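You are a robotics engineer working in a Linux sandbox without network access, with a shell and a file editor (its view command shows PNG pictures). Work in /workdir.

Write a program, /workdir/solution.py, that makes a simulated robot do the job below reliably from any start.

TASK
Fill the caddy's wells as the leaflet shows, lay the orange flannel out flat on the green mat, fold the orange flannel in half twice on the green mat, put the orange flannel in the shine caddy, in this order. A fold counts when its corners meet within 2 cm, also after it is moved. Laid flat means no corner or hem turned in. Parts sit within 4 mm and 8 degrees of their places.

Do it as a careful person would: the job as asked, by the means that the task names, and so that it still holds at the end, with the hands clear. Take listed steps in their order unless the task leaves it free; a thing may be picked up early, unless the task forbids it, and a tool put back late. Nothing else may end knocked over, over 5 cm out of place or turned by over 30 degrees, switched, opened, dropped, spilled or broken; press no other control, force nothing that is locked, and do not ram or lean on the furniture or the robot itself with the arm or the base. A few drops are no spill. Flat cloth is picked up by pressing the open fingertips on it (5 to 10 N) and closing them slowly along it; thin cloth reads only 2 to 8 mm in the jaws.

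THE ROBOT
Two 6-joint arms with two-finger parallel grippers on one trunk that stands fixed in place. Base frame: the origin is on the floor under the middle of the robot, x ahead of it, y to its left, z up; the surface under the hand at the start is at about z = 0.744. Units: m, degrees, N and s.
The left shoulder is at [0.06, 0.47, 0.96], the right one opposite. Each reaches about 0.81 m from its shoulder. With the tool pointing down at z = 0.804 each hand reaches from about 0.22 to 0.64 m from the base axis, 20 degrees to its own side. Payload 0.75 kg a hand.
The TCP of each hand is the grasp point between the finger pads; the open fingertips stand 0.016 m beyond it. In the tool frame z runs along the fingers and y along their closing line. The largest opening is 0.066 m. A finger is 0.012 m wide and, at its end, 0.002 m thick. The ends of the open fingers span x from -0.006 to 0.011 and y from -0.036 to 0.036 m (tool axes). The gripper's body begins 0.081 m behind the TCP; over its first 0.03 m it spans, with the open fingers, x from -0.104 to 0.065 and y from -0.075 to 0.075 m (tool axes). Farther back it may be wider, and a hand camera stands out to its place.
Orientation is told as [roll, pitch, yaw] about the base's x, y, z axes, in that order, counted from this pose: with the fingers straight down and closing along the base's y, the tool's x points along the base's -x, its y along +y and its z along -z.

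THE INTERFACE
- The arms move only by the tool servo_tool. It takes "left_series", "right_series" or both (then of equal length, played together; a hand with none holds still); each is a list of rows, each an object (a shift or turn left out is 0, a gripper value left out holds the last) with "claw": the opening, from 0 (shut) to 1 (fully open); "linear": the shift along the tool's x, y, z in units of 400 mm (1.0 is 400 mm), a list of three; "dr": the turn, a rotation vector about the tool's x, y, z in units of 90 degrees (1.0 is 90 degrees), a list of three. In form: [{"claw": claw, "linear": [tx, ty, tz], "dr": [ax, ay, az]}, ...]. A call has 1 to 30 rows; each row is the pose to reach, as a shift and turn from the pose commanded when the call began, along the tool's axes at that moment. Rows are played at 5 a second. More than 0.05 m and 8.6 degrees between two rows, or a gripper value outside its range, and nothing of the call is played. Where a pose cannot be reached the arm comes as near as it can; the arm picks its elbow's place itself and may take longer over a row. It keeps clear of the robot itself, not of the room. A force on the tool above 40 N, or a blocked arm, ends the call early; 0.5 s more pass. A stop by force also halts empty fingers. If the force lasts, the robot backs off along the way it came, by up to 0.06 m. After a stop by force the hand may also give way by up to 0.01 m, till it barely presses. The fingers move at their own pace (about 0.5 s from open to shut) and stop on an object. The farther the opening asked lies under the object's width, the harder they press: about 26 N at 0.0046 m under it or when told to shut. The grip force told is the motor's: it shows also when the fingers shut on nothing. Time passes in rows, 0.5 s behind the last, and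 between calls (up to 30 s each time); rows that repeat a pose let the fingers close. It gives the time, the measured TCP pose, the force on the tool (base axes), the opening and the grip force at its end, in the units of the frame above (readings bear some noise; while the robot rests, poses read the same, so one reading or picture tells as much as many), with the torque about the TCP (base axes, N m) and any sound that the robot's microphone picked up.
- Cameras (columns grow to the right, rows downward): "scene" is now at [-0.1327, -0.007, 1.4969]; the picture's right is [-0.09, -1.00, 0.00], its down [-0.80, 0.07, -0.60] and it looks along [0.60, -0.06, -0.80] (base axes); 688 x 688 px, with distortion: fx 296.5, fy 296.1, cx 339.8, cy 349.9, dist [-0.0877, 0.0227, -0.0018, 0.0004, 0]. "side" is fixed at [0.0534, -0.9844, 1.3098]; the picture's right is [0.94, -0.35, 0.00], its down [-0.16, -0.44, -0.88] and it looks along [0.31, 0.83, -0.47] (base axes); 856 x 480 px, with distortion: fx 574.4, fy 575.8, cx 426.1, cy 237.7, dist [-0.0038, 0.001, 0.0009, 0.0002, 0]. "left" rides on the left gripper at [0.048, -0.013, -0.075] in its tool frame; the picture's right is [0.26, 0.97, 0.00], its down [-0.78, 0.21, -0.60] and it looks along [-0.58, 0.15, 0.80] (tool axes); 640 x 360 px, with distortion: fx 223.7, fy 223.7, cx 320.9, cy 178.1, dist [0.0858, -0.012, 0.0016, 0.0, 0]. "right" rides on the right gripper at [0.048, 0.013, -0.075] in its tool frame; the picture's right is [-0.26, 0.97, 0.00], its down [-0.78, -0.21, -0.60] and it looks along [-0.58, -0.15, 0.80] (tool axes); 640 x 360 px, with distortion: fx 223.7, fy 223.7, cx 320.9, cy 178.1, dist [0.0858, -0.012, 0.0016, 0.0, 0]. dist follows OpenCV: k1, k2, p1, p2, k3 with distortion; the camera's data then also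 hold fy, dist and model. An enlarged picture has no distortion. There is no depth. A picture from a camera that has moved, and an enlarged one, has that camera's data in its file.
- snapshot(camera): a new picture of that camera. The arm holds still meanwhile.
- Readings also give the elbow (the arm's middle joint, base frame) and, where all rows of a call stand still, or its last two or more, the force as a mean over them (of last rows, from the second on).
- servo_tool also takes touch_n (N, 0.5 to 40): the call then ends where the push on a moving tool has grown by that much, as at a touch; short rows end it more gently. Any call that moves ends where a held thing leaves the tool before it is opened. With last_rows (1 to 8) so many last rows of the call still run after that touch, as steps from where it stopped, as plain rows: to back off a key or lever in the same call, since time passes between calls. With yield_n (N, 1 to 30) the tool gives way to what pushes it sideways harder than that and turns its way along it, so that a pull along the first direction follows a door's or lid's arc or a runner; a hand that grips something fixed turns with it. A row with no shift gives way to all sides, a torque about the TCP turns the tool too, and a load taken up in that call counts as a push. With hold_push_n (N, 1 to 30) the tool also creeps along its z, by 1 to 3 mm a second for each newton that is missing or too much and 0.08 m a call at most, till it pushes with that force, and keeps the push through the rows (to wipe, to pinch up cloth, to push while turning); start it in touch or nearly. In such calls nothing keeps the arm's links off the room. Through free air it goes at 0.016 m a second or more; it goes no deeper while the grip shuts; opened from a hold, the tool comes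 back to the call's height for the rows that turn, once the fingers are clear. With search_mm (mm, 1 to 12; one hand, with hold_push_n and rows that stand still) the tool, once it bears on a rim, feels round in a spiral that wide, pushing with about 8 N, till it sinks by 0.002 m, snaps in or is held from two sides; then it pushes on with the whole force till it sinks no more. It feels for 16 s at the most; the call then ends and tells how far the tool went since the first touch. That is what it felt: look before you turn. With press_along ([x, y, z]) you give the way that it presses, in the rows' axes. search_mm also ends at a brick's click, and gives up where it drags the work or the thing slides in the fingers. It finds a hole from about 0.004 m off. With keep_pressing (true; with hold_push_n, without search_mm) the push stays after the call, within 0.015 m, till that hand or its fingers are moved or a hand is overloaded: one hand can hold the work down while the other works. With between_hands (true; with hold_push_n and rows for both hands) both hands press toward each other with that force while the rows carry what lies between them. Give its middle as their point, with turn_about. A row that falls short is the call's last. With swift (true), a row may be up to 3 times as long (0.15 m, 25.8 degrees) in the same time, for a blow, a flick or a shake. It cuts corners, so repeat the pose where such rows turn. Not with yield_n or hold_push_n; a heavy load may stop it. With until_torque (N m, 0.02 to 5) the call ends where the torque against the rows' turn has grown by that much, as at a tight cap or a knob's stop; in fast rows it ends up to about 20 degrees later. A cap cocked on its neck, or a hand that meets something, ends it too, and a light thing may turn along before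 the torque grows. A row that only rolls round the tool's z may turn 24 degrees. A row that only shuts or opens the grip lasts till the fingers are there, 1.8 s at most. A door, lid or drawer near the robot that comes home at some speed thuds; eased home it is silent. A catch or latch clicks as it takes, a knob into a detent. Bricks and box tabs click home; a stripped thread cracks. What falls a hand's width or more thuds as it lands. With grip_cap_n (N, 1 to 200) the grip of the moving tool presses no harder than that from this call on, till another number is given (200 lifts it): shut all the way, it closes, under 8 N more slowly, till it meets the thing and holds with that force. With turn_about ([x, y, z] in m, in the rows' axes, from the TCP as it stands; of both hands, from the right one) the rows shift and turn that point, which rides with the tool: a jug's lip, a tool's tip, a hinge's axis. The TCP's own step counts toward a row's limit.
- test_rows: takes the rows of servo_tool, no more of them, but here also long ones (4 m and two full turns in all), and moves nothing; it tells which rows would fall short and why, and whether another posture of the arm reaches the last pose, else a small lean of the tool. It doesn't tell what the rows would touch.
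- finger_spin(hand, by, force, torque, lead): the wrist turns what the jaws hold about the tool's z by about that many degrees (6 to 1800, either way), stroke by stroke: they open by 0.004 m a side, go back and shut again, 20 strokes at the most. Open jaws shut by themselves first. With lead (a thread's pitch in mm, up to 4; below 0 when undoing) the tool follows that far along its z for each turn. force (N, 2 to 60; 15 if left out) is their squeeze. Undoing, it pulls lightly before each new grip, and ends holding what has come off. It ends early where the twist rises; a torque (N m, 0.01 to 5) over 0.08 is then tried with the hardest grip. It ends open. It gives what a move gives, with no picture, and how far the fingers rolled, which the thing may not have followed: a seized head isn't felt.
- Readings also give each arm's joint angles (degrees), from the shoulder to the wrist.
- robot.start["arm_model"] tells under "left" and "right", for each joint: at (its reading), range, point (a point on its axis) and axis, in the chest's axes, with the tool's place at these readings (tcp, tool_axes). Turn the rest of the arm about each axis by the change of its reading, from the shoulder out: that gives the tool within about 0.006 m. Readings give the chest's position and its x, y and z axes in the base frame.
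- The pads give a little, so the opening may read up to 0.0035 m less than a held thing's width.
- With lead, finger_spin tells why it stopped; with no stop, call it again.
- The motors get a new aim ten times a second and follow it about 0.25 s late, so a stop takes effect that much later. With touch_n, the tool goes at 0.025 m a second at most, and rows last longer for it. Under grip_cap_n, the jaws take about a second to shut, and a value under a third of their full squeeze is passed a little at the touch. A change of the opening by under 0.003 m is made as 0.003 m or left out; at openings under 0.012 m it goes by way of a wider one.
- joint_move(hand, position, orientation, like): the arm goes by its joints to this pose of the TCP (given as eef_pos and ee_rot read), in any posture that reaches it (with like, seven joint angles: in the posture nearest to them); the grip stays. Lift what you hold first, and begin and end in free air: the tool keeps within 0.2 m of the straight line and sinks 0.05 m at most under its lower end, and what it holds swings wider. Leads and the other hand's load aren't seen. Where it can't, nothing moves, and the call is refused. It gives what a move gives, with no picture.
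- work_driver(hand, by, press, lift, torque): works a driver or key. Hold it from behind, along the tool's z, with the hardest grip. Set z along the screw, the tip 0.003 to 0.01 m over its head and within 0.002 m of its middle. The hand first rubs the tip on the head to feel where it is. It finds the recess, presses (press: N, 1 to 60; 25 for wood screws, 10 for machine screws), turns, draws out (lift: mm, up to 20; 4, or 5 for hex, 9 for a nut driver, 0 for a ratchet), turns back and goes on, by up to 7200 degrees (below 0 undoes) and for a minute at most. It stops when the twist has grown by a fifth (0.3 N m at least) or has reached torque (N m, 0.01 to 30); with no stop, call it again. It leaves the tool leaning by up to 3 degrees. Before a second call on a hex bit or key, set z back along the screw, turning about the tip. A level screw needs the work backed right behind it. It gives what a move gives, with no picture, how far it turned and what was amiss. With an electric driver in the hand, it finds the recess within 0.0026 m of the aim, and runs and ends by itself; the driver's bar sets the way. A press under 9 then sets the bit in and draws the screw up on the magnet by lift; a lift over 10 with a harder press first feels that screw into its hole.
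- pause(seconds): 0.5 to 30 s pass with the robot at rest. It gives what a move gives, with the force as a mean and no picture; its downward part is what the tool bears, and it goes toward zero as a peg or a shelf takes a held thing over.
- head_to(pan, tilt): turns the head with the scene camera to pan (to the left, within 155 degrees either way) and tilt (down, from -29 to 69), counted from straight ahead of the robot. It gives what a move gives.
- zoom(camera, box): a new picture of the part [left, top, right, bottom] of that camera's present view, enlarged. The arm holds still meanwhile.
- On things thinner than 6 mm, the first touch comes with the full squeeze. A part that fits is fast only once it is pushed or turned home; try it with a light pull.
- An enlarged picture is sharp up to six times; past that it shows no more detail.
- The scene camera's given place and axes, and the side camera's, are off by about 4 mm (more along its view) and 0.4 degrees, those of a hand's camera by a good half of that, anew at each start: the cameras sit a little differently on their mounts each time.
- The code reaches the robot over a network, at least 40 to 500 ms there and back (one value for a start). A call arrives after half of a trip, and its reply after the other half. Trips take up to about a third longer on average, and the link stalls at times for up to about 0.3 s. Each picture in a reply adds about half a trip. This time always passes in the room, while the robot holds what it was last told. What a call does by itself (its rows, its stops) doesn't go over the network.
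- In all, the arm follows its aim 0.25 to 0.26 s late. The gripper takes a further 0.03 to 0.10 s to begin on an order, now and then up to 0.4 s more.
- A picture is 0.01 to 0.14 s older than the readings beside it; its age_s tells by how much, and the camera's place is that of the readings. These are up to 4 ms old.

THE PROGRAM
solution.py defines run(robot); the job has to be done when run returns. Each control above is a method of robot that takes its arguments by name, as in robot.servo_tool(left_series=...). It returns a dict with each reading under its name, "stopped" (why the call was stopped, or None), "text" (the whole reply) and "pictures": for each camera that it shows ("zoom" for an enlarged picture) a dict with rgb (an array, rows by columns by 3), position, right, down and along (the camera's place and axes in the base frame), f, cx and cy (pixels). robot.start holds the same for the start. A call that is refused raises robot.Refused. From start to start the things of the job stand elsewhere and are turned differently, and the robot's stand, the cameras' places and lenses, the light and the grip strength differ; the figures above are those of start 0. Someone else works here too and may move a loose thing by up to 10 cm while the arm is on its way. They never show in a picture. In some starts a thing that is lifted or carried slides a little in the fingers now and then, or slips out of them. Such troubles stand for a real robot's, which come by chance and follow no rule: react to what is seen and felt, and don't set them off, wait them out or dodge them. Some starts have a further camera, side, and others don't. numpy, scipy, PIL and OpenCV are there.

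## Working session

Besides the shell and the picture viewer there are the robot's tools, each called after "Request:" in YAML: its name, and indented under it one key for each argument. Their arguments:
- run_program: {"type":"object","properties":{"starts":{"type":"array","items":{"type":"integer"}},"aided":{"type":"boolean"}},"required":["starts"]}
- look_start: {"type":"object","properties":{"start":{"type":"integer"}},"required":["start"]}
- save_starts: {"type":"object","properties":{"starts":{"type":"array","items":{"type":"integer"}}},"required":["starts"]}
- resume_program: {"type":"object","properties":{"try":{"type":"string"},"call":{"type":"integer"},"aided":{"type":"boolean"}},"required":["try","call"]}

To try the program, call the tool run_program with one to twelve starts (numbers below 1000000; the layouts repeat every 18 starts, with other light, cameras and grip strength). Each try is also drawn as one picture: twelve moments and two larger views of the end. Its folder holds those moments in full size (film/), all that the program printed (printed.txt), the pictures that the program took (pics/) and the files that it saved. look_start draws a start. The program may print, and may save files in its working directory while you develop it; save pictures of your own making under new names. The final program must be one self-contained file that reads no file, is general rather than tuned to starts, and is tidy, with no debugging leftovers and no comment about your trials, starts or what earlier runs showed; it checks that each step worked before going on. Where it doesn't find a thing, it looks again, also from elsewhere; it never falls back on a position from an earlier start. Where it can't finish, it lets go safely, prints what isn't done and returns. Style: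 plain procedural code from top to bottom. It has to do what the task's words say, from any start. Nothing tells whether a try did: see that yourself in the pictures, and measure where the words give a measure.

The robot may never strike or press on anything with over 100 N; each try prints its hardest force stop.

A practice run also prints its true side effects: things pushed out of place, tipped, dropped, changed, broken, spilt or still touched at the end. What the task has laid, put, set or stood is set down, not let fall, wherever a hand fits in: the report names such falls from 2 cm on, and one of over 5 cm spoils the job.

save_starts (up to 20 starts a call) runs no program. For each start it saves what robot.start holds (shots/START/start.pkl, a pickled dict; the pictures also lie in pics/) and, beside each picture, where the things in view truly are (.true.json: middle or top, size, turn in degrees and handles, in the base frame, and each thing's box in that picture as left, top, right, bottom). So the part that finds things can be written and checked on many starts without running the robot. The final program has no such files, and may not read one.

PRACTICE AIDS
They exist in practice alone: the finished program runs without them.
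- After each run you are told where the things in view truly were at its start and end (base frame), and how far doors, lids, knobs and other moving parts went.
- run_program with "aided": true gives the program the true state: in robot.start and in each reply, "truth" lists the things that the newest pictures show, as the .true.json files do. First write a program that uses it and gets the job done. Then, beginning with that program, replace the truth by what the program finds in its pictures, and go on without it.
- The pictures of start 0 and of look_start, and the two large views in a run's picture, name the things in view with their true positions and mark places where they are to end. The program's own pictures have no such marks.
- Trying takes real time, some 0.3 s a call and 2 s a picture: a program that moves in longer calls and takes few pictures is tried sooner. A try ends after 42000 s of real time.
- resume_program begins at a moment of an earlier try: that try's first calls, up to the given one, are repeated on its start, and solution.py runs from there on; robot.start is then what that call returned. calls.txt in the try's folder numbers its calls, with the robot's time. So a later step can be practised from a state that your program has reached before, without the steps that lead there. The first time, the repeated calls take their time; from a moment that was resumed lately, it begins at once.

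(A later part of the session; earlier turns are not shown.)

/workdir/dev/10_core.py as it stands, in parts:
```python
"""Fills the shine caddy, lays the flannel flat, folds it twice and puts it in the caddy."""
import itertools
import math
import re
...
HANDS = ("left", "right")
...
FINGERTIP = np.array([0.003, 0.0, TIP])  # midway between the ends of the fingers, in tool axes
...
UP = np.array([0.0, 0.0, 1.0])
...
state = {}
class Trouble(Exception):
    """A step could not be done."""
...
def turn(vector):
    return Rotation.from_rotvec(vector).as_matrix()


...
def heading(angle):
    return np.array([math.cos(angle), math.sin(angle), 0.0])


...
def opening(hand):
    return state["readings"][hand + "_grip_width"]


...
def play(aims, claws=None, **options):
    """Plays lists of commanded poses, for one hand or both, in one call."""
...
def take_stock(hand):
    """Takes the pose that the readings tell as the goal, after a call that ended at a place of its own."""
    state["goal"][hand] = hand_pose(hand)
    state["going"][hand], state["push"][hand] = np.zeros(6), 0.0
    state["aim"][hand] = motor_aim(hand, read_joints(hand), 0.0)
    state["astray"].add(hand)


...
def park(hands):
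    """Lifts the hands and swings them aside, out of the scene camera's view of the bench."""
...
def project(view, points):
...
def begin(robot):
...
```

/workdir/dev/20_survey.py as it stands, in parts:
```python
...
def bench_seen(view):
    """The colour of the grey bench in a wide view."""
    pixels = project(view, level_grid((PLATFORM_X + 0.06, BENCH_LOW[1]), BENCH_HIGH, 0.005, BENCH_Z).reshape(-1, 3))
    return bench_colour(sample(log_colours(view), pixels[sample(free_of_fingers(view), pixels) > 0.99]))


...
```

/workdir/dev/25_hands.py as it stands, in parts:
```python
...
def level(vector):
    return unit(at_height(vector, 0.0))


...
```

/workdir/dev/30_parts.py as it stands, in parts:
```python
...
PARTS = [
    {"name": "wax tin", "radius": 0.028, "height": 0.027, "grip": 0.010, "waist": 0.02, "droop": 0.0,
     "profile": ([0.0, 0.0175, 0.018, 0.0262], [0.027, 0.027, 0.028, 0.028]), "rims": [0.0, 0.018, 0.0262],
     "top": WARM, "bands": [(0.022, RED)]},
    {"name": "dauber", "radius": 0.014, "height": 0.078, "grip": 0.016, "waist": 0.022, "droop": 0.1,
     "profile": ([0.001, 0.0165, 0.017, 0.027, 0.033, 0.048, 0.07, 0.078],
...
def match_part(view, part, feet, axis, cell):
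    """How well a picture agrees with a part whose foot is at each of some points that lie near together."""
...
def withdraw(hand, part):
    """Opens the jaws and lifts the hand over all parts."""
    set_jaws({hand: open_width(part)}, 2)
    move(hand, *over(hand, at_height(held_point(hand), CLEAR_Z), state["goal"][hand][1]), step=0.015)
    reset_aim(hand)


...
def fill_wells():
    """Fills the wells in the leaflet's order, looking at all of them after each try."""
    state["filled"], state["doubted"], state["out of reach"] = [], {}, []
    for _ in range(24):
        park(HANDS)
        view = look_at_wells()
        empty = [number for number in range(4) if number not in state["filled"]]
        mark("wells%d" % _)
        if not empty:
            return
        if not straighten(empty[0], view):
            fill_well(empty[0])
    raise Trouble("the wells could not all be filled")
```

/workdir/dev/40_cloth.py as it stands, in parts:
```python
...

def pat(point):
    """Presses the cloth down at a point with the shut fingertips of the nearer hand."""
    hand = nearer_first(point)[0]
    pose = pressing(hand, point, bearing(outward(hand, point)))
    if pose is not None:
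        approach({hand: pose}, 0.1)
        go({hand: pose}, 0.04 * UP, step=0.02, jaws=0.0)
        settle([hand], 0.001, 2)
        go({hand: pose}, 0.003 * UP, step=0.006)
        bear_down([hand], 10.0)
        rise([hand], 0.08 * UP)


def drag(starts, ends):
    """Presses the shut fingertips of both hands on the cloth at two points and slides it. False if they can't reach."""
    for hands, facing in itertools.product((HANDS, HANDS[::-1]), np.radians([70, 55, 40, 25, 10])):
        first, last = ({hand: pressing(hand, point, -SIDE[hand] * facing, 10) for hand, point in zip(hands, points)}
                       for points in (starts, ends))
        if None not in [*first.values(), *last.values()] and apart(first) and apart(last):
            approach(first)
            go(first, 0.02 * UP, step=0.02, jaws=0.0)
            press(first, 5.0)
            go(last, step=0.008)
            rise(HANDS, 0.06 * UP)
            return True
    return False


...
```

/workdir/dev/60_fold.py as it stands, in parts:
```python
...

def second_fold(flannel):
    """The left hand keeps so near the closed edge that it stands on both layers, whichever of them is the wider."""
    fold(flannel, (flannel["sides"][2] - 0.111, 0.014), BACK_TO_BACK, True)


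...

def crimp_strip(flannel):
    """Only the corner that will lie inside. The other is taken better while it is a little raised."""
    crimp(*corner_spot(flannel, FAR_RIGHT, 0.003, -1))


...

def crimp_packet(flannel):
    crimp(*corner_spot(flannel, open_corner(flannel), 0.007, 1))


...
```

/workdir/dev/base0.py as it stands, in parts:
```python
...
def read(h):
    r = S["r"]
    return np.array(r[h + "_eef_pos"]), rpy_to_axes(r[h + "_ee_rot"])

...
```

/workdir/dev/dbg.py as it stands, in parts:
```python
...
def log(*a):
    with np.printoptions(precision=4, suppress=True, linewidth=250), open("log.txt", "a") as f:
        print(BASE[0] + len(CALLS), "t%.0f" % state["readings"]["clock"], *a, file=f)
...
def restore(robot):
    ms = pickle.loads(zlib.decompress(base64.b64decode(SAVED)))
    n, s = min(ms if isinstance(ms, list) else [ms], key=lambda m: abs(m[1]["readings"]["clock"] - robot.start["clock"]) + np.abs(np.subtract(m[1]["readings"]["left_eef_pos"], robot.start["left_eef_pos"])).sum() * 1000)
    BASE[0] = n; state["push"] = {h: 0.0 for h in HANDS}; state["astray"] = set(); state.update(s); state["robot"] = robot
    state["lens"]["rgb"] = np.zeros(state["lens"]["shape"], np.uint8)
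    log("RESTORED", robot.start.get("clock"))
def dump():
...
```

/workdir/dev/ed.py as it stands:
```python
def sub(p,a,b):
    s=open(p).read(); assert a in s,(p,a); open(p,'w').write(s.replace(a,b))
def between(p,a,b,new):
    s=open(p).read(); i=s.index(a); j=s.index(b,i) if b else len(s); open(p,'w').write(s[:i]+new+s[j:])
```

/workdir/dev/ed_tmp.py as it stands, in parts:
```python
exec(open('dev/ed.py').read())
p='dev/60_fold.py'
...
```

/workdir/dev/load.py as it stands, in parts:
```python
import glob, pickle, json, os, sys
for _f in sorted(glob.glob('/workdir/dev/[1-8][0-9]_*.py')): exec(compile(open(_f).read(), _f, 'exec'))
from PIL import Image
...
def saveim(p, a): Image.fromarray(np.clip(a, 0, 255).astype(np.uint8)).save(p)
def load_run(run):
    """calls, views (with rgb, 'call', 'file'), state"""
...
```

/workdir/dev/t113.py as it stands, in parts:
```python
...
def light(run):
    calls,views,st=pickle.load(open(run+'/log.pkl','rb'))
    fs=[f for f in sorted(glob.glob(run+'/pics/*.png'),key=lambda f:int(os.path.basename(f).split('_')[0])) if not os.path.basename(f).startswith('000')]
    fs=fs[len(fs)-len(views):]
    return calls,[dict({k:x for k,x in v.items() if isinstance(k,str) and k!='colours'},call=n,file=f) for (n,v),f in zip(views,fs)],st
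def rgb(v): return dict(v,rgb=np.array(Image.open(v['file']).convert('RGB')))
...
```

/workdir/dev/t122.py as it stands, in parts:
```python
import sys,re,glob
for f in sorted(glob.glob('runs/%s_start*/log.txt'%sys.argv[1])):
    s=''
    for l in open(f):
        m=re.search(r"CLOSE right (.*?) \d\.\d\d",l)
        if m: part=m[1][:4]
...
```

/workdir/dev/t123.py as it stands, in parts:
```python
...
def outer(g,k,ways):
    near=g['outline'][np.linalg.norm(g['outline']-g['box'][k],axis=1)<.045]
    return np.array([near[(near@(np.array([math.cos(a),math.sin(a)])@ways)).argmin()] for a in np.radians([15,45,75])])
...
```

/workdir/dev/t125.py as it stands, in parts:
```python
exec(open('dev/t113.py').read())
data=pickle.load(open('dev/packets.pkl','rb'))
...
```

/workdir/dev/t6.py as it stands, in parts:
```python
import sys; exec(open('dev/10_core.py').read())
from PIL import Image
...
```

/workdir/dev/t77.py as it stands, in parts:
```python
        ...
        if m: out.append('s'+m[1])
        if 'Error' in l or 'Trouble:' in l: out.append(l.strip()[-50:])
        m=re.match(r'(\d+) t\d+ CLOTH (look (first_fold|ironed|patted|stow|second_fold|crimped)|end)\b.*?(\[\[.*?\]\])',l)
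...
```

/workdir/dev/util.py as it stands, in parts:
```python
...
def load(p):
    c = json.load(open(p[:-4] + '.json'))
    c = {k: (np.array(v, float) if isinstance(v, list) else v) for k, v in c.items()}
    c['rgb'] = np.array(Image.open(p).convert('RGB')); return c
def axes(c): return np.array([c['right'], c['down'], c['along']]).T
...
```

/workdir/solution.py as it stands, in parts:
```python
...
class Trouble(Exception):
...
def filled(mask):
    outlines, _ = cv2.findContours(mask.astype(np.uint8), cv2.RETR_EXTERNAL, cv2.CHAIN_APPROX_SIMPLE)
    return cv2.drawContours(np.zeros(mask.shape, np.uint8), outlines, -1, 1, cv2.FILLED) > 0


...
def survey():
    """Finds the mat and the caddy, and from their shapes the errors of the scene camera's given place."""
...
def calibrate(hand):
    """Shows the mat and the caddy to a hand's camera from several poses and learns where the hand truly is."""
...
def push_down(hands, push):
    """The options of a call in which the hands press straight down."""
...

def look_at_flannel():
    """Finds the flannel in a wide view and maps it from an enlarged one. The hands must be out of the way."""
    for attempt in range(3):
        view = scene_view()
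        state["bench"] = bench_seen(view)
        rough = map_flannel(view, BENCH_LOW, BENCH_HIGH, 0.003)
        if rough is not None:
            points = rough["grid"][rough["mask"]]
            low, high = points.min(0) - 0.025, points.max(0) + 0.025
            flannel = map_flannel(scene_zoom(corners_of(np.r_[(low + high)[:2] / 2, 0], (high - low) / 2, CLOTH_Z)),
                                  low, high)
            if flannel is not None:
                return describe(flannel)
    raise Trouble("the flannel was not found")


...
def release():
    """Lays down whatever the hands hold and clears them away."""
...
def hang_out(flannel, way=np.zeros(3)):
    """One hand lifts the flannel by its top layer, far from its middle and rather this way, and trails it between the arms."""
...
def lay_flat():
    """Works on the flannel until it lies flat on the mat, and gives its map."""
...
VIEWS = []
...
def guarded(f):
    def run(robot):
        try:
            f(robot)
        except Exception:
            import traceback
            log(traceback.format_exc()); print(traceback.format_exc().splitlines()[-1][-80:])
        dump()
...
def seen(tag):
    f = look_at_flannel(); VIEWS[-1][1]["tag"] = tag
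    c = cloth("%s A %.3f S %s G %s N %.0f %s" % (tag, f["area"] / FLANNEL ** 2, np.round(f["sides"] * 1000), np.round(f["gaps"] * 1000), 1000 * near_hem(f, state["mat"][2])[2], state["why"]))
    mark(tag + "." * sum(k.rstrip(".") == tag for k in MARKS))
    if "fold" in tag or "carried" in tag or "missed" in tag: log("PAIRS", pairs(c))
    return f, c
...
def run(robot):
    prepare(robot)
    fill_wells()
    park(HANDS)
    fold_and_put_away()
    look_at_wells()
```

```bash
cd /workdir && cat > dev/sum.py <<'E'
# short story of each run of a batch: sum.py N [starts]
import sys,re,glob,numpy as np
fs=sorted(glob.glob('runs/%s_start*/log.txt'%sys.argv[1]),key=lambda f:int(f.split('start')[1].split('/')[0]))
for f in fs:
    n=f.split('start')[1].split('/')[0]
    if sys.argv[2:] and n not in sys.argv[2:]: continue
    s=''; wells=0; rounds=0; last=''
    for l in open(f):
        if 'MARK wells' in l: wells+=1
        m=re.search(r'CLOTH look (\w+).*?(\[\[.*?\]\])',l)
        if m:
            c=np.array(eval(m[2])); mx=1000*max(np.linalg.norm(a-b) for a in c for b in c); last=m[1]
            if m[1].startswith('round'): rounds+=1
            elif rounds: s+='\n    r%d'%rounds; rounds=0
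            if m[1] in ('second_fold','crimp_packet','stow'): s+=' %s %.0f'%({'second_fold':'F2','crimp_packet':'C','stow':'STOW'}[m[1]],mx)
        m=re.search(r'MEETS (\d) .* spread ([\d.]+)',l)
        if m: s+=('/%.0f' if last!='crimp_strip' else ' h%.0f')%float(m[2])
        m=re.search(r'MISFIT short (\S+) aside (\S+)',l)
        if m: s+=' (%.0f,%.0f)'%(float(m[1]),float(m[2]))
        m=re.search(r' (NOT \w+|TROUBLE .*|STOPPED|REFUSED)',l)
        if m and m[1]!='NOT corners_meet': s+=' '+m[1].replace('NOT ','!')
        if 'Trouble:' in l or 'Error' in l: s+=' '+l.strip()
    print(n,'wells',wells,s,'r%d'%rounds if rounds else '')
E
python3 dev/sum.py 121
```

```text
36 wells 7 
    r6 h4 h18 !hems_meet h3 h14 STOPPED (-11,2) (-10,1) (-2,1) F2 24 STOPPED C 19/17 STOPPED C 19/17 STOPPED C 19/17
    r17 STOPPED h2 h5 (-4,8) (-7,9) (-13,7) (-16,8) F2 26 C 11/6 STOW 10/12 
37 wells 7 
    r7 h6 h2 STOPPED (-9,0) (2,-2) F2 11 C 7/7 STOW 15/13 
38 wells 5 
    r7 h17 h3 STOPPED (-7,-9) (7,-3) (1,-3) F2 23 STOPPED C 9/9 STOW 12/12 
39 wells 5 
    r6 h4 h4 (-17,4) (5,2) (4,-0) F2 25 STOPPED C 15/9 STOW 16/12 
40 wells 5 
    r6 h7 h2 (-18,-10) (3,-0) F2 186 !is_quartered STOPPED STOPPED
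    r10 !is_doubled
    r9 h22 h19 (-10,-12) (7,-5) (5,-1) F2 30 STOPPED C 20/20 STOPPED C 20/5 C 22/5 STOPPED
    r11 h4 h18 STOPPED (10,-4) (2,2) F2 32 C 26/20 STOPPED C 27/17 STOW 25/30 !is_stowed
    r8 h4 h7 (-1,5) (6,-0) (0,-2) F2 39 C 19/21 C 26/23 C 27/25 STOPPED
    r16 h3 h8 STOPPED (-2,2) F2 37 C 14/18 STOW 19/22 
41 wells 5 
    r5 h15 h2 (2,5) (3,1) F2 27 C 15/12 STOW 16/17 
42 wells 5 
    r8 h3 h12 (-7,-1) (0,-1) F2 35 C 18/13 STOW 19/16 
43 wells 4  <run_path>.Trouble: the dauber was not found 
44 wells 6 
    r6 h3 h2 STOPPED STOPPED (-8,4) (1,2) F2 26 C 16/11 STOW 18/12 
45 wells 5  STOPPED STOPPED
    r14 h20 !hems_meet h20 !hems_meet h20 !hems_meet
    r17 h6 h4 (-6,10) (4,8) (3,2) F2 61 C 35/48 C 33/44 C 32/40
    r9 STOPPED h9 h2 (7,-2) (9,-2) (-20,12) (-8,-0) F2 144 STOPPED C 131/6 C 129/12 C 130/25
    r8 h16 h11 (-2,-8) (-1,-5) (4,7) (2,5) F2 34 C 21/20 C 19/21 C 19/19
    r22 STOPPED h2 h2 (4,-0) F2 24 C 17/19 STOPPED C 17/18 STOW 15/17 
46 wells 6 
    r14 h11 h4 (-5,4) (0,-0) F2 39 C 20/19 C 19/16 STOW 17/8 
47 wells 5 
    r5 STOPPED h11 h3 STOPPED STOPPED (7,-4) (-1,-4) F2 14 STOPPED C 10/6 STOW 11/5 
```

```bash
cd /workdir && tail -75 runs/121_start43/log.txt | grep -v "^ \|LINE UP" | head -32 | cut -c1-190
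```

```text
116 t204 MARK wells1
118 t204 SEEN dauber 0 0.72 [0.3096 0.1602 0.74  ] [0. 0. 1.] [0.307, 0.157, 0.779] 0
118 t204 WELL GRIP 0.0 66.68759795274171
121 t213 CLOSE left dauber 0.71 [0.3085 0.161  0.74  ] [0. 0. 1.] [0.307, 0.157, 0.779]
123 t215 CLOSE left dauber 0.70 [0.3092 0.1605 0.74  ] [0. 0. 1.] [0.307, 0.157, 0.779]
129 t224 gripped left [0.3094 0.1575 0.7703] miss [-1.7 -0.7 -1.7] [-0.3  0.2 -0. ] F [-2.3, 3.4, 4.0] w 0.0264 32.4
135 t237 stood left [ 0.32   -0.0176  0.7746] miss [ -1.2  -0.3 -21.7] [-0.3  0.2 -0.2] F [-0.1, 0.7, 8.5] w 0.0264 32.4
142 t253 CLOSE right dauber 0.75 [ 0.3191 -0.0139  0.744 ] [0. 0. 1.] [0.316, -0.018, 0.783]
144 t254 CLOSE right dauber 0.77 [ 0.3196 -0.0135  0.744 ] [0. 0. 1.] [0.316, -0.018, 0.783]
151 t265 gripped right [ 0.3211 -0.0154  0.7722] miss [ 0.  -4.4 -3.8] [-0.9  0.  -0.2] F [-0.4, 0.0, -0.2] w 0.0264 32.4
158 t278 HELD 0.008 0.39 0.34 [ 0.4 -0.4 -0. ] 0.0264
158 t278 WELL [ 0.1265  0.9917 -0.    ] 58
166 t292 over well right [ 0.3328 -0.437   0.7982] miss [-3.4 -1.1 -2.8] [-0.3  0.8  0.2] F [1.0, 1.3, 3.5] w 0.0264 33.2
167 t293 tried 0.0042 right [ 0.333  -0.4367  0.791 ] miss [-3.3 -0.9 -2.5] [-0.2  0.7  0.2] F [1.2, 0.8, 3.4] w 0.0264 32.6
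167 t293 OFF [-0.3  0.2  8.8]
168 t295 seated 0.0107 right [ 0.3341 -0.4352  0.7845] miss [-2.2  0.6 -1.5] [-0.1  0.3  0.4] F [-1.3, 1.9, 9.8] w 0.0264 32.8
174 t304 WELLS [0] [('0.89', array([-1.,  2.])), ('0.19', array([-3.,  3.])), ('0.04', array([ 5., -7.])), ('0.19', array([-4.,  5.]))]
174 t304 MARK wells2
176 t304 SEEN dauber 0 0.20 [0.2895 0.0665 0.74  ] [0. 0. 1.] [0.361, -0.407, 0.772] 97
176 t304 SEEN dauber 0 0.40 [0.221  0.4189 0.74  ] [0.1736 0.9848 0.    ] [0.361, -0.407, 0.772] 97
177 t304 SEEN dauber 1 0.25 [ 0.6508 -0.2717  0.74  ] [0. 0. 1.] [0.361, -0.407, 0.772] 97
177 t304 SEEN dauber 1 0.69 [ 0.3641 -0.4044  0.759 ] [0.5592 0.829  0.    ] [0.361, -0.407, 0.772] 97
177 t304 STAND UP right -0.20943951023931956 0.3
180 t332 CLOSE right dauber 0.71 [ 0.3647 -0.4034  0.759 ] [0.5592 0.829  0.    ] [0.361, -0.407, 0.772]
182 t335 CLOSE right dauber 0.67 [ 0.3647 -0.4029  0.759 ] [0.5592 0.829  0.    ] [0.361, -0.407, 0.772]
189 t345 gripped right [ 0.3565 -0.412   0.7856] miss [-0.   0.5  2.2] [ 0.3 -0.3  0.3] F [1.3, 0.0, -0.2] w 0.0273 31.9
190 t347 TIPPED 70.0 1.9
197 t362 stood right [ 0.322  -0.0117  0.7892] miss [ 1.8  3.9 -9.8] [ 1.1 -0.9  0.1] F [-4.7, -3.5, 3.5] w 0.0273 31.8
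203 t373 WELLS [0] [('0.86', array([-1.,  2.])), ('0.30', array([-9.,  8.])), ('0.05', array([ 3., -5.])), ('0.18', array([-4.,  6.]))]
203 t373 MARK wells3
205 t373 SEEN dauber 0 0.20 [0.487  0.2595 0.74  ] [0. 0. 1.] [0.329, 0.055, 0.755] 101
205 t373 SEEN dauber 0 0.39 [0.2215 0.4132 0.74  ] [0.2079 0.9781 0.    ] [0.329, 0.055, 0.755] 101
```

```bash
cd /workdir && ls -ld --time-style=full-iso runs/121_start36 runs/121_start45 runs/121_start47 | cut -c20-; cat dev/build.sh dev/names.py; cat dev/50_flatten.py
```

```text
agent 4096 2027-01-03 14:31:32.855901852 +0000 runs/121_start36
agent 4096 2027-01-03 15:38:24.548071058 +0000 runs/121_start45
agent 4096 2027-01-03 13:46:05.683786824 +0000 runs/121_start47
#!/bin/bash
# build.sh exp.py -> dev build with logging; build.sh -> final
cd /workdir
if [ -n "$1" ]; then cat dev/[1-8][0-9]_*.py dev/dbg.py "$@" > solution.py; else cat dev/[1-9][0-9]_*.py > solution.py; fi
python3 -m py_compile solution.py && wc -l solution.py; date
python3 dev/names.py
# undefined globals, unused definitions, wrong argument counts
import sys,symtable,builtins,ast
src=open('solution.py').read(); top=symtable.symtable(src,'s','exec')
defined={s.get_name() for s in top.get_symbols() if s.is_assigned() or s.is_imported()}|set(dir(builtins))
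used=set()
def walk(t):
    for s in t.get_symbols():
        if s.is_referenced() and (t is top or s.is_global()): used.add(s.get_name())
    for c in t.get_children(): walk(c)
walk(top)
print('UNDEFINED',sorted(used-defined-{'SAVED','CACHE'}))
if len(sys.argv)>1: print('unused',sorted(defined-used-set(dir(builtins))))
tree=ast.parse(src); fs={f.name:f for f in tree.body if isinstance(f,ast.FunctionDef)}
for c in ast.walk(tree):
    if isinstance(c,ast.Call) and isinstance(c.func,ast.Name) and c.func.id in fs and not any(isinstance(a,ast.Starred) for a in c.args) and all(k.arg for k in c.keywords):
        a=fs[c.func.id].args; n=len(c.args)+len([k for k in c.keywords if k.arg in [x.arg for x in a.args]])
        if n<len(a.args)-len(a.defaults) or (len(c.args)>len(a.args) and not a.vararg) or (not a.kwarg and n<len(c.args)+len(c.keywords)): print('ARGS',c.func.id,c.lineno)


# ---------------------------------------------------------------- laying the flannel flat

def work_place():
    """The frame on the mat where the flannel is to lie: as near the middle between the arms as the mat allows."""
    wanted = to_frame(state["mat"], [0.425, 0.0, 0.0]) * (0.55, 1.0, 1.0)
    return np.r_[from_frame(state["mat"], np.clip(wanted, (-0.038, -0.038, 0.0), (0.042, 0.038, 0.0)))[:2], state["mat"][2]]


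def landing():
    """The frame at the middle of the flannel's near hem, when it lies at that place."""
    return np.r_[from_frame(work_place(), [-FLANNEL / 2, 0.0, 0.0])[:2], state["mat"][2]]


def lane():
    """The frame at which both hands take a hem best, clear of the caddy and of the bench's edge."""
    return np.array([landing()[0], max(landing()[1], 0.0), state["mat"][2]])


def is_open(flannel):
    """Whether the flannel lies in one layer, with nothing turned in but perhaps some hems or corners."""
    flaws = flaws_of(flannel)
    log("OPEN? %.0f" % (1000 * flannel["clearness"]), ["%.0f" % (1000 * flaw[0]) for flaw in flaws])
    return flannel["area"] > 0.82 * FLANNEL ** 2 and flannel["clearness"] > 0.0078 and all(flaw[0] < 0.07 for flaw in flaws)


def is_flat(flannel):
    return is_open(flannel) and flannel["area"] > 0.98 * FLANNEL ** 2 and all(flaw[0] < 0.005 for flaw in flaws_of(flannel))


def overhang(corners):
    return np.abs(to_frame(state["mat"], corners)[:, :2]).max() - MAT_HALF


def is_in_place(flannel):
    """Whether the open flannel lies at its place, or so near it that both hands can work on its far and its near hem."""
    square = flannel["square"]
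    off = np.abs(square - corners_of(work_place(), (FLANNEL / 2, FLANNEL / 2), CLOTH_Z)).max()
    return off < 0.008 or (off < 0.03 and overhang(square) < 0.002 and hem_grips(far_spots(*square[::3]), **STROKE)
                           and hem_grips(near_spots(flannel, (SIDE_GAP, SIDE_GAP))))


def trail(hand):
    """Lifts the held flannel till it hangs free and trails it to the left, between the arms."""
    point, end = held_point(hand), np.array([lane()[0] + 0.06, 0.18 + lane()[1] if hand == "left" else 0.15, 0.0])
    start, facing = at_height([end[0], max(end[1] - 0.45, state["mat"][1] - 0.15)], 0.0), -SIDE[hand] * math.pi / 2
    rolls = [wrapped(angle - bearing(outward(hand, place))) for angle, place in ((facing_of(hand), point), (facing, start))]
    path = []
    for share, z in ((0.0, 0.86), (0.1, 1.0), (0.3, 1.12), (0.6, 1.13), (1.0, 1.11)):
        place = at_height(point + share * (start - point), z)
        path.append(carrying(hand, place, bearing(outward(hand, place)) + rolls[0] + share * (rolls[1] - rolls[0])))
    follow({hand: path}, step=0.04)
    follow({hand: [carrying(hand, at_height(start + share * (end - start), MAT_Z + height), facing)
                   for share, height in ((0.3, 0.3), (0.58, 0.23), (0.82, 0.11), (0.93, 0.035), (1.0, 0.012))]}, step=0.03)


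def release():
    """Lays down whatever the hands hold and clears them away."""
    held = [hand for hand in HANDS if 0.001 < opening(hand) < 0.015]
    if len(held) == 1 and held_point(held[0])[2] > MAT_Z + 0.06:
        park([other(held[0])])
        trail(held[0])
    if held:
        let_go(held)
    park(HANDS)


def hang_out(flannel, way=np.zeros(3)):
    """One hand lifts the flannel by its top layer, far from its middle and rather this way, and trails it between the arms."""
    depths = cv2.distanceTransform(flannel["mask"].astype(np.uint8), cv2.DIST_L2, 3) * CELL
    points = flannel["grid"][::6, ::6][depths[::6, ::6] > 0.02]
    for point in points[np.argsort(-np.linalg.norm(points - flannel["middle"] + 0.1 * way, axis=1))]:
        hand, in_caddy = "left" if point[1] > 0 else "right", to_frame(state["caddy"], point)
        if np.all(np.abs(in_caddy - TRAY_MIDDLE)[:2] < 0.07) or np.any(np.abs(in_caddy[:2]) > CADDY_HALF + 0.03):
            pose = pressing(hand, point, bearing(outward(hand, point)))
            if pose is not None:
                log("HANG OUT", hand, point)
                approach({hand: pose})
                if pinch({hand: pose}, {hand: np.zeros(3)}, 0.034, 5.0):
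                    trail(hand)
                return
    raise Trouble("the flannel is out of reach")


def draw(hem):
    """One hand pinches a hem toward its leading end and pulls it to the lane. False if no hand can do that."""
    side = "left" if hem[len(hem) // 2][1] > lane()[1] else "right"
    target = at_height([max(lane()[0] + 0.025, 0.33), lane()[1] - SIDE[side] * 0.04], MAT_Z + 0.03)
    for share, hand in itertools.product((0.22, 0.12, 0.0, -0.15), (side, other(side))):
        point, inward = spot = hem_spot(hem, round(len(hem) * (0.5 + SIDE[side] * share)))
        if np.linalg.norm((target - point)[:2]) < 0.05 or level(target - point) @ inward > 0.4:
            continue
        pose = hem_grip(hand, spot, point + SIDE[hand] * np.cross(inward, UP), 0)
        if pose is not None:
            log("DRAW", hand, point, "%.0f" % math.degrees(bearing(inward)), target)
            if pinch_hem({hand: pose}, {hand: spot}):
                facing = lane()[2] - SIDE[hand] * math.pi / 2 - SIDE[side] * 0.17
                follow({hand: [carrying(hand, at_height(point + 0.1 * (target - point), target[2]), facing_of(hand)),
                               carrying(hand, target, facing), carrying(hand, target - 0.014 * UP, facing)]}, step=0.02)
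                go(goals([hand]), -HEM_WIDTH / 2 * heading(lane()[2]), step=0.005, jaws=HEM_WIDTH)
                go(goals([hand]), 0.06 * UP, step=0.02)
            return True
    return False


def turned_in(flannel, hem):
    """The width of a strip that is turned in along the side at the start of a hem and at its end, of a nearly open flannel."""
    first, last = (np.linalg.norm(flannel["box"] - end, axis=1).argmin() for end in (hem[0], hem[-1]))
    amiss = np.median(np.abs(flannel["tucks"][[first - 1, last]]), 1)
    lacking = FLANNEL - np.linalg.norm(flannel["box"][first] - flannel["box"][last])
    return lacking * (amiss == amiss.max()) * (0.015 < lacking < 0.045 and flannel["area"] > 0.8 * FLANNEL ** 2)


def turn_over(flannel, hem):
    """Both hands lift the flannel by the ends of a hem and lay it down away from the robot. False if they have no room."""
    strips = turned_in(flannel, hem)
    gaps = np.round((SIDE_GAP + strips[:, None] + [0.0, 0.015, 0.03]) / CELL).astype(int)
    for (first, last), hands in itertools.product(sorted(itertools.product(*gaps), key=sum), (HANDS, HANDS[::-1])):
        spots = dict(zip(hands, (hem_spot(hem, first), hem_spot(hem, len(hem) - 1 - last))))
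        poses = hem_grips(spots) if spots["left"][0][1] > spots["right"][0][1] - 0.05 else None
        if poses is not None:
            course = np.r_[hem[first:len(hem) - last:25], [hem[-1 - last]]]
            hold = min(np.linalg.norm(np.diff(course, axis=0), axis=1).sum(), FLANNEL - 2 * SIDE_GAP), FACE_TO_FACE
            place = landing() if len(hem) * CELL > 0.8 * FLANNEL else lane()
            log("TURN", hands[0], first, last, len(hem), np.ravel([spots[h][0][:2] for h in hands]), "span %.3f" % hold[0])
            if lift_by_hem(poses, spots, hold, place):
                free, track = land_hem(place, hold, (0.0, 0.012))
                lay_out(track if free is None else np.r_[free[0], track[1:]], hold)
            return True
    return False


def open_out(flannel):
    """Turns the flannel over by a likely hem, or draws a much likelier one within reach. False if neither can be done."""
    moves = [(weight * score, weight, hem) for score, hem in find_hems(flannel)[:4] for weight in (1.0, 0.4)]
    return any(turn_over(flannel, hem) if weight == 1.0 else draw(hem)
               for _, weight, hem in sorted(moves, key=lambda move: -move[0]))


def stroke_out(flannel, stroked):
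    """Strokes out the worst flaw, but none near a place where that was in vain: there the cloth is tucked under.

    Adds it to those that were stroked. False if none is left."""
    flaws = flaws_of(flannel)
    vain = [flaw for flaw in flaws for lacking, place, _ in stroked
            if np.linalg.norm(flaw[1] - place) < 0.03 and flaw[0] > lacking - 0.006]
    for lacking, place, way in flaws:
        if not any(np.linalg.norm(place - near) < 0.1 or way @ along > 0.9 for _, near, along in vain):
            stroked.append((lacking, place, way))
            short = max(2 * lacking - 0.042, 0.0)
            if stroke_spot(place + (0.006 - short) * way, -way):
                if short == 0:
                    crimp(place + 0.006 * way, -way)
                return True
    return False


def skew_of(flannel):
    """By how much the diagonal from the far left corner is too short. It is best a little the longer one:

    its corners go round the outside of the second fold."""
    square = flannel["square"]
    return np.linalg.norm(square[1] - square[3]) + 0.006 - np.linalg.norm(square[0] - square[2])


def square_up(flannel, more):
    """One hand holds down a far corner while the other stretches the short diagonal from there. False if they can't reach."""
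    square, skew = flannel["square"], skew_of(flannel)
    starts = square.mean(0) + 0.76 * (square[int(skew < 0)::2] - square.mean(0))
    is_near = starts[:, :1] == starts[:, 0].min()
    log("STRETCH %.0f" % (1000 * skew))
    return drag(starts, starts + is_near * (0.38 * abs(skew) + more) * level(starts[is_near[:, 0]][0] - square.mean(0)))


def smooth_out(flannel):
    """Puts the open flannel in its place, strokes out what is turned in on top, irons the hem that was held and pulls it square.

    Gives its map."""
    stroked, slides, stretches, ironed = [], 0, 0, False
    while is_open(flannel) and len(stroked) < 10:
        if not is_in_place(flannel) and slides < 2 and slide_flannel(flannel, work_place()):
            slides += 1
        elif not ironed and all(flaw[0] < 0.025 for flaw in flaws_of(flannel)):
            stroke_hem(*flannel["square"][::3], FACE_TO_FACE)
            ironed = True
        elif not stroke_out(flannel, stroked):
            stretches += 1
            if not (is_flat(flannel) and abs(skew_of(flannel)) > 0.008 and stretches < 4 and square_up(flannel, 0.004 * stretches)):
                break
        park(HANDS)
        flannel = seen("look round smooth")[0]
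    log("SKEW %.0f" % (1000 * skew_of(flannel)))
    return flannel


def lay_flat():
    """Works on the flannel until it lies flat on the mat, and gives its map."""
    best, idle = 0.0, 0
    for count in range(16):
        flannel = smooth_out(seen("look round%d" % count)[0])
        if is_flat(flannel) and overhang(flannel["square"]) < 0.01:
            return flannel
        idle = 0 if flannel["area"] > min(1.05 * best, 0.8 * FLANNEL ** 2) else idle + 1
        best = max(best, flannel["area"])
        if idle == 4 or not open_out(flannel):
            best = 0.0
            hang_out(flannel)
        release()
    raise Trouble("the flannel would not lie flat")
```

```bash
cd /workdir && grep "SEEN" runs/121_start43/log.txt | tail -22 | cut -c1-100 | awk '$6>0.3'; grep -n "log(\|show(\|mark(\|peek(\|VIEWS\|cloth(\|\"why\"\|seen(\|REDO\|STYLE\|thing(\|snap(\|look(" dev/[1-8][0-9]_*.py | grep -v "^\S* *\(log\|show\|mark\|peek\|cloth\)(\|^\S* *VIEWS" | cut -c1-170
```

```text
206 t373 SEEN dauber 1 0.40 [ 0.4226 -0.5726  0.746 ] [ 0.9848 -0.1736  0.    ] [0.329, 0.055, 0.755
208 t399 SEEN dauber 2 0.35 [0.2315 0.2998 0.74  ] [-0.1045  0.9945  0.    ] [0.329, 0.055, 0.755] 1
215 t420 SEEN dauber 5 0.32 [ 0.2099 -0.2421  0.74  ] [0. 0. 1.] [0.329, 0.055, 0.755] 101
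217 t424 SEEN dauber 6 0.39 [ 0.3195 -0.496   0.759 ] [0. 0. 1.] [0.329, 0.055, 0.755] 101
217 t424 SEEN dauber 6 0.41 [ 0.294  -0.3827  0.759 ] [-0.1045  0.9945  0.    ] [0.329, 0.055, 0.755
220 t435 SEEN dauber 7 0.36 [0.5629 0.2565 0.74  ] [0. 0. 1.] [0.329, 0.055, 0.755] 101
220 t435 SEEN dauber 7 0.33 [0.5411 0.2716 0.74  ] [ 0.9848 -0.1736  0.    ] [0.329, 0.055, 0.755] 1
227 t456 SEEN dauber 10 0.37 [ 0.561  -0.3522  0.746 ] [-0.0349 -0.9994  0.    ] [0.329, 0.055, 0.75
229 t460 SEEN dauber 11 0.41 [ 0.3538 -0.3825  0.759 ] [ 0.9848 -0.1736  0.    ] [0.329, 0.055, 0.75
dev/20_survey.py:14:    return np.log(cv2.GaussianBlur(view["rgb"].astype(np.float32), (0, 0), blur) + 6)
dev/20_survey.py:41:def bench_seen(view):
dev/20_survey.py:262:        state["bench"], rough = bench_seen(wide), spot_caddy(wide, state["mat"])
dev/30_parts.py:70:    values = (np.log(sample(view["rgb"], project(view, points)) + 6.0) - state["bench"]) @ weights
dev/30_parts.py:135:        state["bench"] = bench_seen(view)
dev/30_parts.py:142:    state["bench"] = bench_seen(wide)
dev/30_parts.py:168:def close_look(hand, part, place, axis):
dev/30_parts.py:171:    state["bench"] = bench_seen(view)
dev/30_parts.py:195:def well_seen(view, number, foot):
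dev/30_parts.py:308:        seen = close_look(hand, part, place, axis)
dev/30_parts.py:421:    well = well_seen(view, number, foot)
dev/35_flannel.py:19:    red = np.where(colours[..., 0] > math.log(256), np.maximum(red, green + 0.7 * (green - blue)), red)  # overexposed
dev/35_flannel.py:150:    state["why"] = np.round(1000 * np.array([*gaps, np.abs(dent_depths(flannel, left, right)[6:-6]).max(), *(stripe_depths(flannel, left, right) - F
dev/35_flannel.py:234:        state["bench"] = bench_seen(view)
dev/50_flatten.py:192:        flannel = seen("look round smooth")[0]
dev/50_flatten.py:201:        flannel = smooth_out(seen("look round%d" % count)[0])
dev/80_job.py:22:            flannel = seen("look " + step.__name__)[0]
dev/80_job.py:38:        if went_well and not REDO(attempt):
```

```bash
cd /workdir && cp dev/80_job.py dev/old_job21.py && cat > dev/80_job.py <<'E'


# ---------------------------------------------------------------- the job

TASKS = ("fill the caddy's wells", "lay the flannel flat on the mat", "fold it twice", "put it in the caddy")
# The steps of folding, each with the test of its outcome.
FOLDING = ((first_fold, is_doubled), (stroke_strip, is_doubled), (crimp_strip, hems_meet), (turn_strip, is_lengthwise),
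           (second_fold, is_quartered), (stroke_packet, is_quartered), (turn_packet, is_quartered),
           (crimp_packet, corners_meet))
ATTEMPTS = 9


def get_ready():
    """Finds the mat and the caddy, and measures how the hands differ from their readings."""
    park(HANDS)
    survey()
    for hand in HANDS:
        calibrate(hand)
        park([hand])
    state["ready"] = True


def carry_out(steps, flannel, as_before):
    """Takes steps in turn and repeats one that left the flannel as it was. Gives the flannel's map."""
    for step, as_wanted in steps:
        for tries_left in (2, 1, 0):
            step(flannel)
            release()
            flannel = seen("look " + step.__name__)[0]
            if as_wanted(flannel):
                break
            log("NOT", as_wanted.__name__)
            if not (tries_left and as_before(flannel)):
                raise Trouble("the flannel's corners do not meet")
        as_before = as_wanted
    return flannel


def fold_and_put_away():
    """Lays the flannel flat, folds it twice and puts it in the caddy. Spoilt folds are shaken out first."""
    if state["done"] > 1:
        hang_out(look_at_flannel(), state["open corner"])
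        release()
    state["done"] = 1
    flannel = lay_flat()
    state["done"], state["open corner"] = 2, heading(math.pi / 4)
    flannel = carry_out(FOLDING, flannel, is_flat)
    state["done"] = 3
    carry_out([(stow, is_stowed)], flannel, corners_meet)
    state["done"] = 4


def do_the_rest():
    """Does what is not done yet, and makes sure at the end that the wells are still filled."""
    if not state["ready"]:
        get_ready()
    if state["done"] == 0:
        fill_wells()
    if state["done"] < len(TASKS):
        fold_and_put_away()
    fill_wells()


def let_go_safely():
    """Sets down a part or lays down the flannel, if a hand holds it, and clears the hands away."""
    for hand in HANDS:
        if opening(hand) > 0.015 and state["readings"][hand + "_finger_force"] > 10:
            for _ in range(2):
                play({hand: [state["aim"][hand]] * 25}, **push_down([hand], 3.0))
                take_stock(hand)
            withdraw(hand, PARTS[0])
    release()


def work(robot):
    begin(robot)
    state.update(ready=False, done=0, filled=[])
    for attempt in range(ATTEMPTS):
        state["leeway"] = 0.0005 * attempt  # the margin kept under the allowed 2 cm shrinks as attempts run out
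        try:
            do_the_rest()
            return
        except Exception as trouble:
            print("A step failed:", trouble)
            log("FAILED", trouble if isinstance(trouble, Trouble) else __import__("traceback").format_exc())
            with contextlib.suppress(Trouble, robot.Refused):
                let_go_safely()
    undone = TASKS[:len(state["filled"]) < len(PARTS)] + TASKS[max(state["done"], 1):]
    print("Not done:", "; ".join(undone) or "the last look at the wells")
E
cat > /tmp/p.py <<'E'
exec(open('dev/ed.py').read())
sub('dev/10_core.py','import itertools\n','import contextlib\nimport itertools\n')
sub('dev/30_parts.py','state["filled"], state["doubted"], state["out of reach"] = [], {}, []','state["doubted"], state["out of reach"] = {}, []')
between('dev/40_cloth.py','def pat(','def drag(','')
E
python3 /tmp/p.py
cat > dev/final.py <<'E'
# writes the final solution.py
import glob,re,subprocess
out=[]
for f in sorted(glob.glob('/workdir/dev/[1-8][0-9]_*.py')):
    for l in open(f):
        if re.match(r'\s*(log\(|show\(|mark\(|peek\(|VIEWS\[|cloth\(|state\["why"\])',l): continue
        l=re.sub(r'\bseen\("look.*?\)\[0\]','look_at_flannel()',l).replace('def work(robot)','def run(robot)')
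        out.append(l)
s=re.sub(r'\n{4,}','\n\n\n',''.join(out)).rstrip()+'\n'
open('/workdir/solution.py','w').write(s)
print(len(out),'lines;',sum(len(l)>121 for l in out),'long')
subprocess.run('cd /workdir; python3 -m py_compile solution.py; python3 dev/names.py x',shell=True)
E
printf '\n\nrun = guarded(work)\n' > dev/e61.py
python3 dev/final.py
cat > /tmp/v.py <<'E'
exec(open('dev/load.py').read())
calls,views,st=load_run('runs/121_start43'); state.update(st)
V={v['call']:v for v in views}
def crop(v,p,r):
    u=project(v,np.array(p)).astype(int); im=np.pad(v['rgb'],((r,r),(r,r),(0,0))); return cv2.resize(im[u[1]:u[1]+2*r,u[0]:u[0]+2*r],(360,360))
print([(k,v.get('hand'),project(v,np.array([.332,.058,.755])).round()) for k,v in V.items() if k>204 and 'hand' in v])
saveim('pics/m.png',np.vstack([np.hstack([V[158]['rgb'],crop(V[205],[.332,.058,.755],90)]),np.hstack([V[213]['rgb'] if 213 in V else V[212]['rgb'],crop(V[174],[.35,-.42,.77],130)])]))
E
python3 /tmp/v.py
```

```text
UNDEFINED []
unused ['on_level', 'run']
2647 lines; 68 long
[(208, 'left', array([227., 250.])), (210, 'left', array([313., 177.])), (213, 'right', array([369., 204.])), (215, 'right', array([438., 266.])), (217, 'right', array([488., 306.])), (220, 'left', array([ 91., 179.])), (222, 'left', array([161.,  52.])), (225, 'right', array([515., 113.])), (227, 'right', array([574., 216.])), (229, 'right', array([610., 276.]))]
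```

View /workdir/pics/m.png

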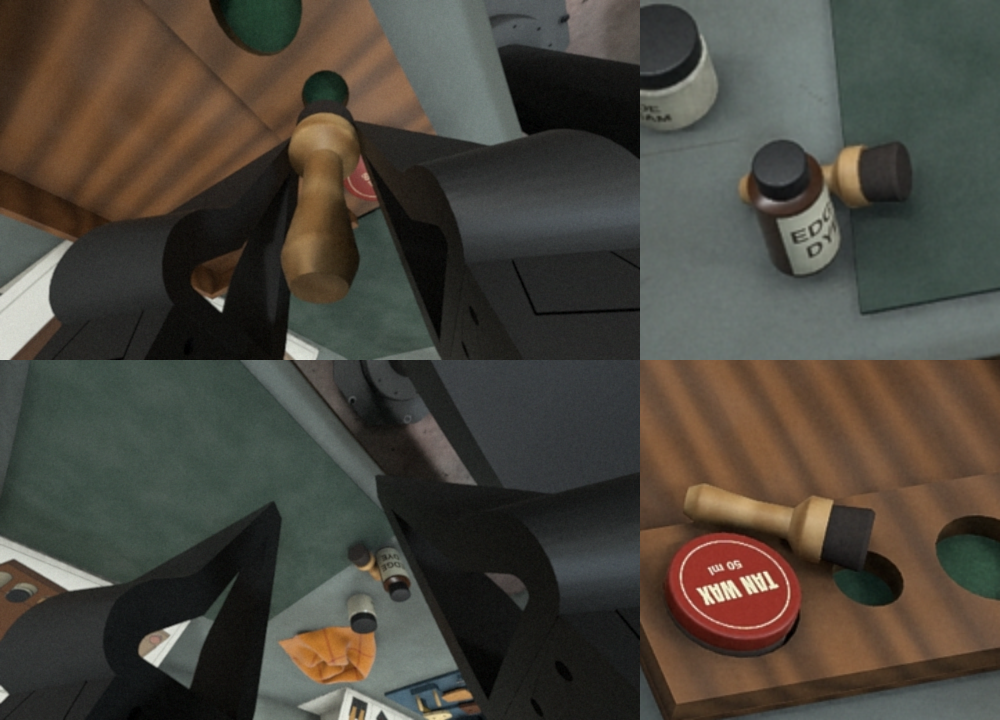

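```bash
cd /workdir && cat > dev/t126.py <<'E'
# held parts: fit with tilt about the closing line
exec(open('dev/t113.py').read())
import re
names=[p['name'] for p in PARTS]; n=0; ims=[]
for f in sorted(glob.glob('runs/1[0-9][0-9]_start*/log.txt')):
    run=os.path.dirname(f); rows=[]
    if int(run[5:8])<int(sys.argv[1]) or 'RESTORED' in open(f).read(300): continue
    for l in open(f):
        m=re.search(r"CLOSE right (.*?) \d\.\d\d",l)
        if m: k=names.index(m[1])
        m=re.match(r"(\d+) \S+ HELD (\S+) (\S+) (\S+)",l)
        if m: n+=1; rows.append([int(m[1]),k,float(m[2]),float(m[3]),None])
        m=re.search(r"WELLS (\[.*?\])",l)
        if m and rows and rows[-1][4] is None: rows[-1][4]=rows[-1][1] in eval(m[1])
    rows=[r for r in rows if r[3]<float(sys.argv[2]) or (r[4] is False and r[1])]
    if not rows: continue
    calls,views,st=light(run); state.update(st); V={v['call']:v for v in views}
    for call,k,slide,score,ok in rows:
        v=rgb(V[call]); part=PARTS[k]; pos,axes=v['tool']; prev=[x for x in views if x['call']<call and 'hand' in x][-1]; state['bench']=bench_seen(rgb(prev))
        pivot=pos+axes@FINGERTIP+.006*UP; best=[]
        for tilt in range(-32,33,4):
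            R=turn(math.radians(tilt)*level(axes[:,1])); ax=R@UP
            off=np.array([(x,s) for x in np.arange(-.008,.0081,.001) for s in np.arange(-.005,.024,.001)])
            feet=pivot+np.outer(off[:,0],R@level(axes[:,0]))-np.outer(off[:,1]+.006+part['grip'],ax)-.0011*axes[:,1]
            sc=match_part(v,part,feet,ax,0.003); best.append((sc.max(),tilt,*(1000*off[sc.argmax()])))
        print('%-12s %-5s slide %2.0f %.2f ok %-5s | up %.2f x %2.0f s %2.0f | best %.2f tilt %3d x %2.0f s %2.0f'%(run[5:],part['name'][:5],1000*slide,score,ok,best[8][0],*best[8][2:],*max(best)))
print(n)
E
time python3 dev/t126.py 105 0.5
```

```text
Traceback (most recent call last):
  File "/workdir/dev/t126.py", line 19, in <module>
    v=rgb(V[call]); part=PARTS[k]; pos,axes=v['tool']; prev=[x for x in views if x['call']<call and 'hand' in x][-1]; state['bench']=bench_seen(rgb(prev))
          ~^^^^^^
KeyError: 294

real	0m0.556s
user	0m0.705s
sys	0m0.056s
```

```bash
cd /workdir && sed -i 's/^    for call,k,slide,score,ok in rows:/    for call,k,slide,score,ok in [r for r in rows if r[0] in V]:/' dev/t126.py && time python3 dev/t126.py 100 0.5
```

```text
109_start12  edge  slide  7 0.42 ok True  | up 0.60 x  1 s  1 | best 0.61 tilt -20 x -8 s -2
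109_start14  edge  slide  0 0.27 ok True  | up 0.31 x -8 s  4 | best 0.35 tilt -16 x -2 s  6
109_start31  daube slide  8 0.46 ok True  | up 0.57 x  0 s  2 | best 0.66 tilt -24 x  1 s  2
109_start35  edge  slide -3 0.31 ok True  | up 0.64 x  2 s  4 | best 0.64 tilt   0 x  2 s  4
109_start5   edge  slide -3 0.47 ok True  | up 0.61 x  2 s  2 | best 0.61 tilt   0 x  2 s  2
109_start7   edge  slide  2 0.44 ok True  | up 0.59 x -2 s  5 | best 0.59 tilt   0 x -2 s  5
110_start14  wax t slide  4 0.43 ok True  | up 0.91 x  0 s  2 | best 0.92 tilt -28 x  3 s 10
110_start14  edge  slide -3 0.29 ok True  | up 0.37 x -6 s  5 | best 0.40 tilt   4 x -8 s  5
110_start26  daube slide  7 0.46 ok True  | up 0.62 x  2 s  0 | best 0.66 tilt -12 x  1 s  2
110_start26  edge  slide 14 0.56 ok False | up 0.55 x -2 s 15 | best 0.55 tilt   0 x -2 s 15
110_start26  edge  slide  0 0.48 ok True  | up 0.45 x -2 s 12 | best 0.48 tilt  28 x -8 s -2
110_start3   daube slide  7 0.45 ok True  | up 0.53 x  2 s  1 | best 0.77 tilt -16 x  4 s  1
110_start31  daube slide  9 0.52 ok False | up 0.62 x  1 s  4 | best 0.66 tilt -16 x  3 s -5
110_start35  edge  slide -2 0.40 ok True  | up 0.52 x -1 s -1 | best 0.54 tilt   4 x -3 s  2
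111_start14  edge  slide -1 0.30 ok True  | up 0.36 x -6 s  6 | best 0.42 tilt -12 x -2 s 10
111_start22  edge  slide -3 0.22 ok True  | up 0.63 x  0 s  3 | best 0.63 tilt   0 x  0 s  3
111_start26  daube slide  7 0.48 ok False | up 0.62 x  2 s -2 | best 0.65 tilt -12 x  1 s -1
111_start3   daube slide  8 0.39 ok True  | up 0.49 x -1 s -3 | best 0.67 tilt -20 x -1 s -2
111_start31  daube slide  7 0.41 ok True  | up 0.54 x  3 s -2 | best 0.67 tilt -12 x  3 s -1
111_start5   edge  slide -3 0.14 ok True  | up 0.69 x  4 s  2 | best 0.69 tilt   0 x  4 s  2
111_start7   cream slide -3 0.39 ok True  | up 0.83 x  1 s  2 | best 0.96 tilt -20 x -3 s  6
112_start14  edge  slide -2 0.25 ok True  | up 0.32 x -8 s  7 | best 0.38 tilt -12 x -3 s  8
112_start20  daube slide  1 0.44 ok True  | up 0.57 x  3 s -5 | best 0.67 tilt -16 x  2 s -5
112_start3   daube slide  5 0.47 ok True  | up 0.53 x  1 s  3 | best 0.71 tilt -16 x  3 s  0
112_start31  daube slide  6 0.49 ok True  | up 0.44 x  7 s  2 | best 0.59 tilt -12 x  7 s  2
112_start31  cream slide  0 0.83 ok False | up 0.86 x -1 s -3 | best 0.92 tilt -20 x -8 s  4
112_start35  edge  slide -1 0.48 ok True  | up 0.55 x -1 s  0 | best 0.57 tilt   4 x -3 s  3
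112_start7   edge  slide -2 0.45 ok True  | up 0.54 x -3 s  2 | best 0.54 tilt   0 x -3 s  2
119_start1   cream slide -1 0.85 ok False | up 0.89 x -1 s  0 | best 0.97 tilt -24 x -7 s  6
119_start12  daube slide  0 0.66 ok False | up 0.63 x -1 s -2 | best 0.69 tilt -16 x  0 s -5
119_start14  daube slide -2 0.47 ok True  | up 0.48 x -1 s  0 | best 0.48 tilt   0 x -1 s  0
119_start3   daube slide  7 0.46 ok True  | up 0.57 x  2 s  0 | best 0.69 tilt -16 x  3 s -4
119_start3   edge  slide  1 0.47 ok True  | up 0.51 x -2 s -3 | best 0.51 tilt   0 x -2 s -3
119_start35  edge  slide  0 0.48 ok True  | up 0.57 x  0 s  3 | best 0.60 tilt -20 x -8 s  0
119_start5   daube slide  3 0.49 ok True  | up 0.64 x -1 s  2 | best 0.70 tilt -24 x  1 s -5
119_start7   edge  slide -2 0.49 ok True  | up 0.53 x -3 s -1 | best 0.55 tilt   4 x -6 s  2
120_start14  daube slide -3 0.42 ok True  | up 0.52 x  0 s -1 | best 0.52 tilt   0 x  0 s -1
120_start14  edge  slide -2 0.22 ok True  | up 0.36 x -7 s  7 | best 0.42 tilt -12 x -4 s 13
120_start22  wax t slide 12 0.40 ok False | up 0.88 x -5 s 18 | best 0.90 tilt  -4 x -3 s 18
120_start22  edge  slide -3 0.34 ok True  | up 0.56 x  0 s  0 | best 0.60 tilt   4 x -1 s  2
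120_start31  daube slide  4 0.49 ok True  | up 0.59 x  2 s -3 | best 0.70 tilt -24 x  1 s -1
120_start35  edge  slide -1 0.31 ok True  | up 0.42 x -3 s  1 | best 0.42 tilt   0 x -3 s  1
121_start36  daube slide  1 0.55 ok False | up 0.55 x  0 s -2 | best 0.75 tilt -16 x  0 s -3
121_start36  edge  slide -2 0.36 ok True  | up 0.58 x -3 s -1 | best 0.58 tilt -16 x  2 s 22
121_start38  edge  slide  2 0.34 ok True  | up 0.54 x -6 s  4 | best 0.54 tilt   0 x -6 s  4
121_start39  daube slide  2 0.46 ok True  | up 0.46 x  2 s -2 | best 0.66 tilt -24 x  1 s  3
121_start40  edge  slide  0 0.49 ok True  | up 0.57 x -2 s  1 | best 0.57 tilt   0 x -2 s  1
121_start42  edge  slide -1 0.33 ok True  | up 0.57 x -2 s -1 | best 0.57 tilt   0 x -2 s -1
121_start43  daube slide  8 0.39 ok False | up 0.49 x -2 s  0 | best 0.64 tilt -16 x -1 s -5
121_start47  edge  slide -2 0.45 ok True  | up 0.46 x  1 s -3 | best 0.47 tilt  -4 x  0 s  6
519
real	0m11.437s
user	0m10.712s
sys	0m0.511s
```

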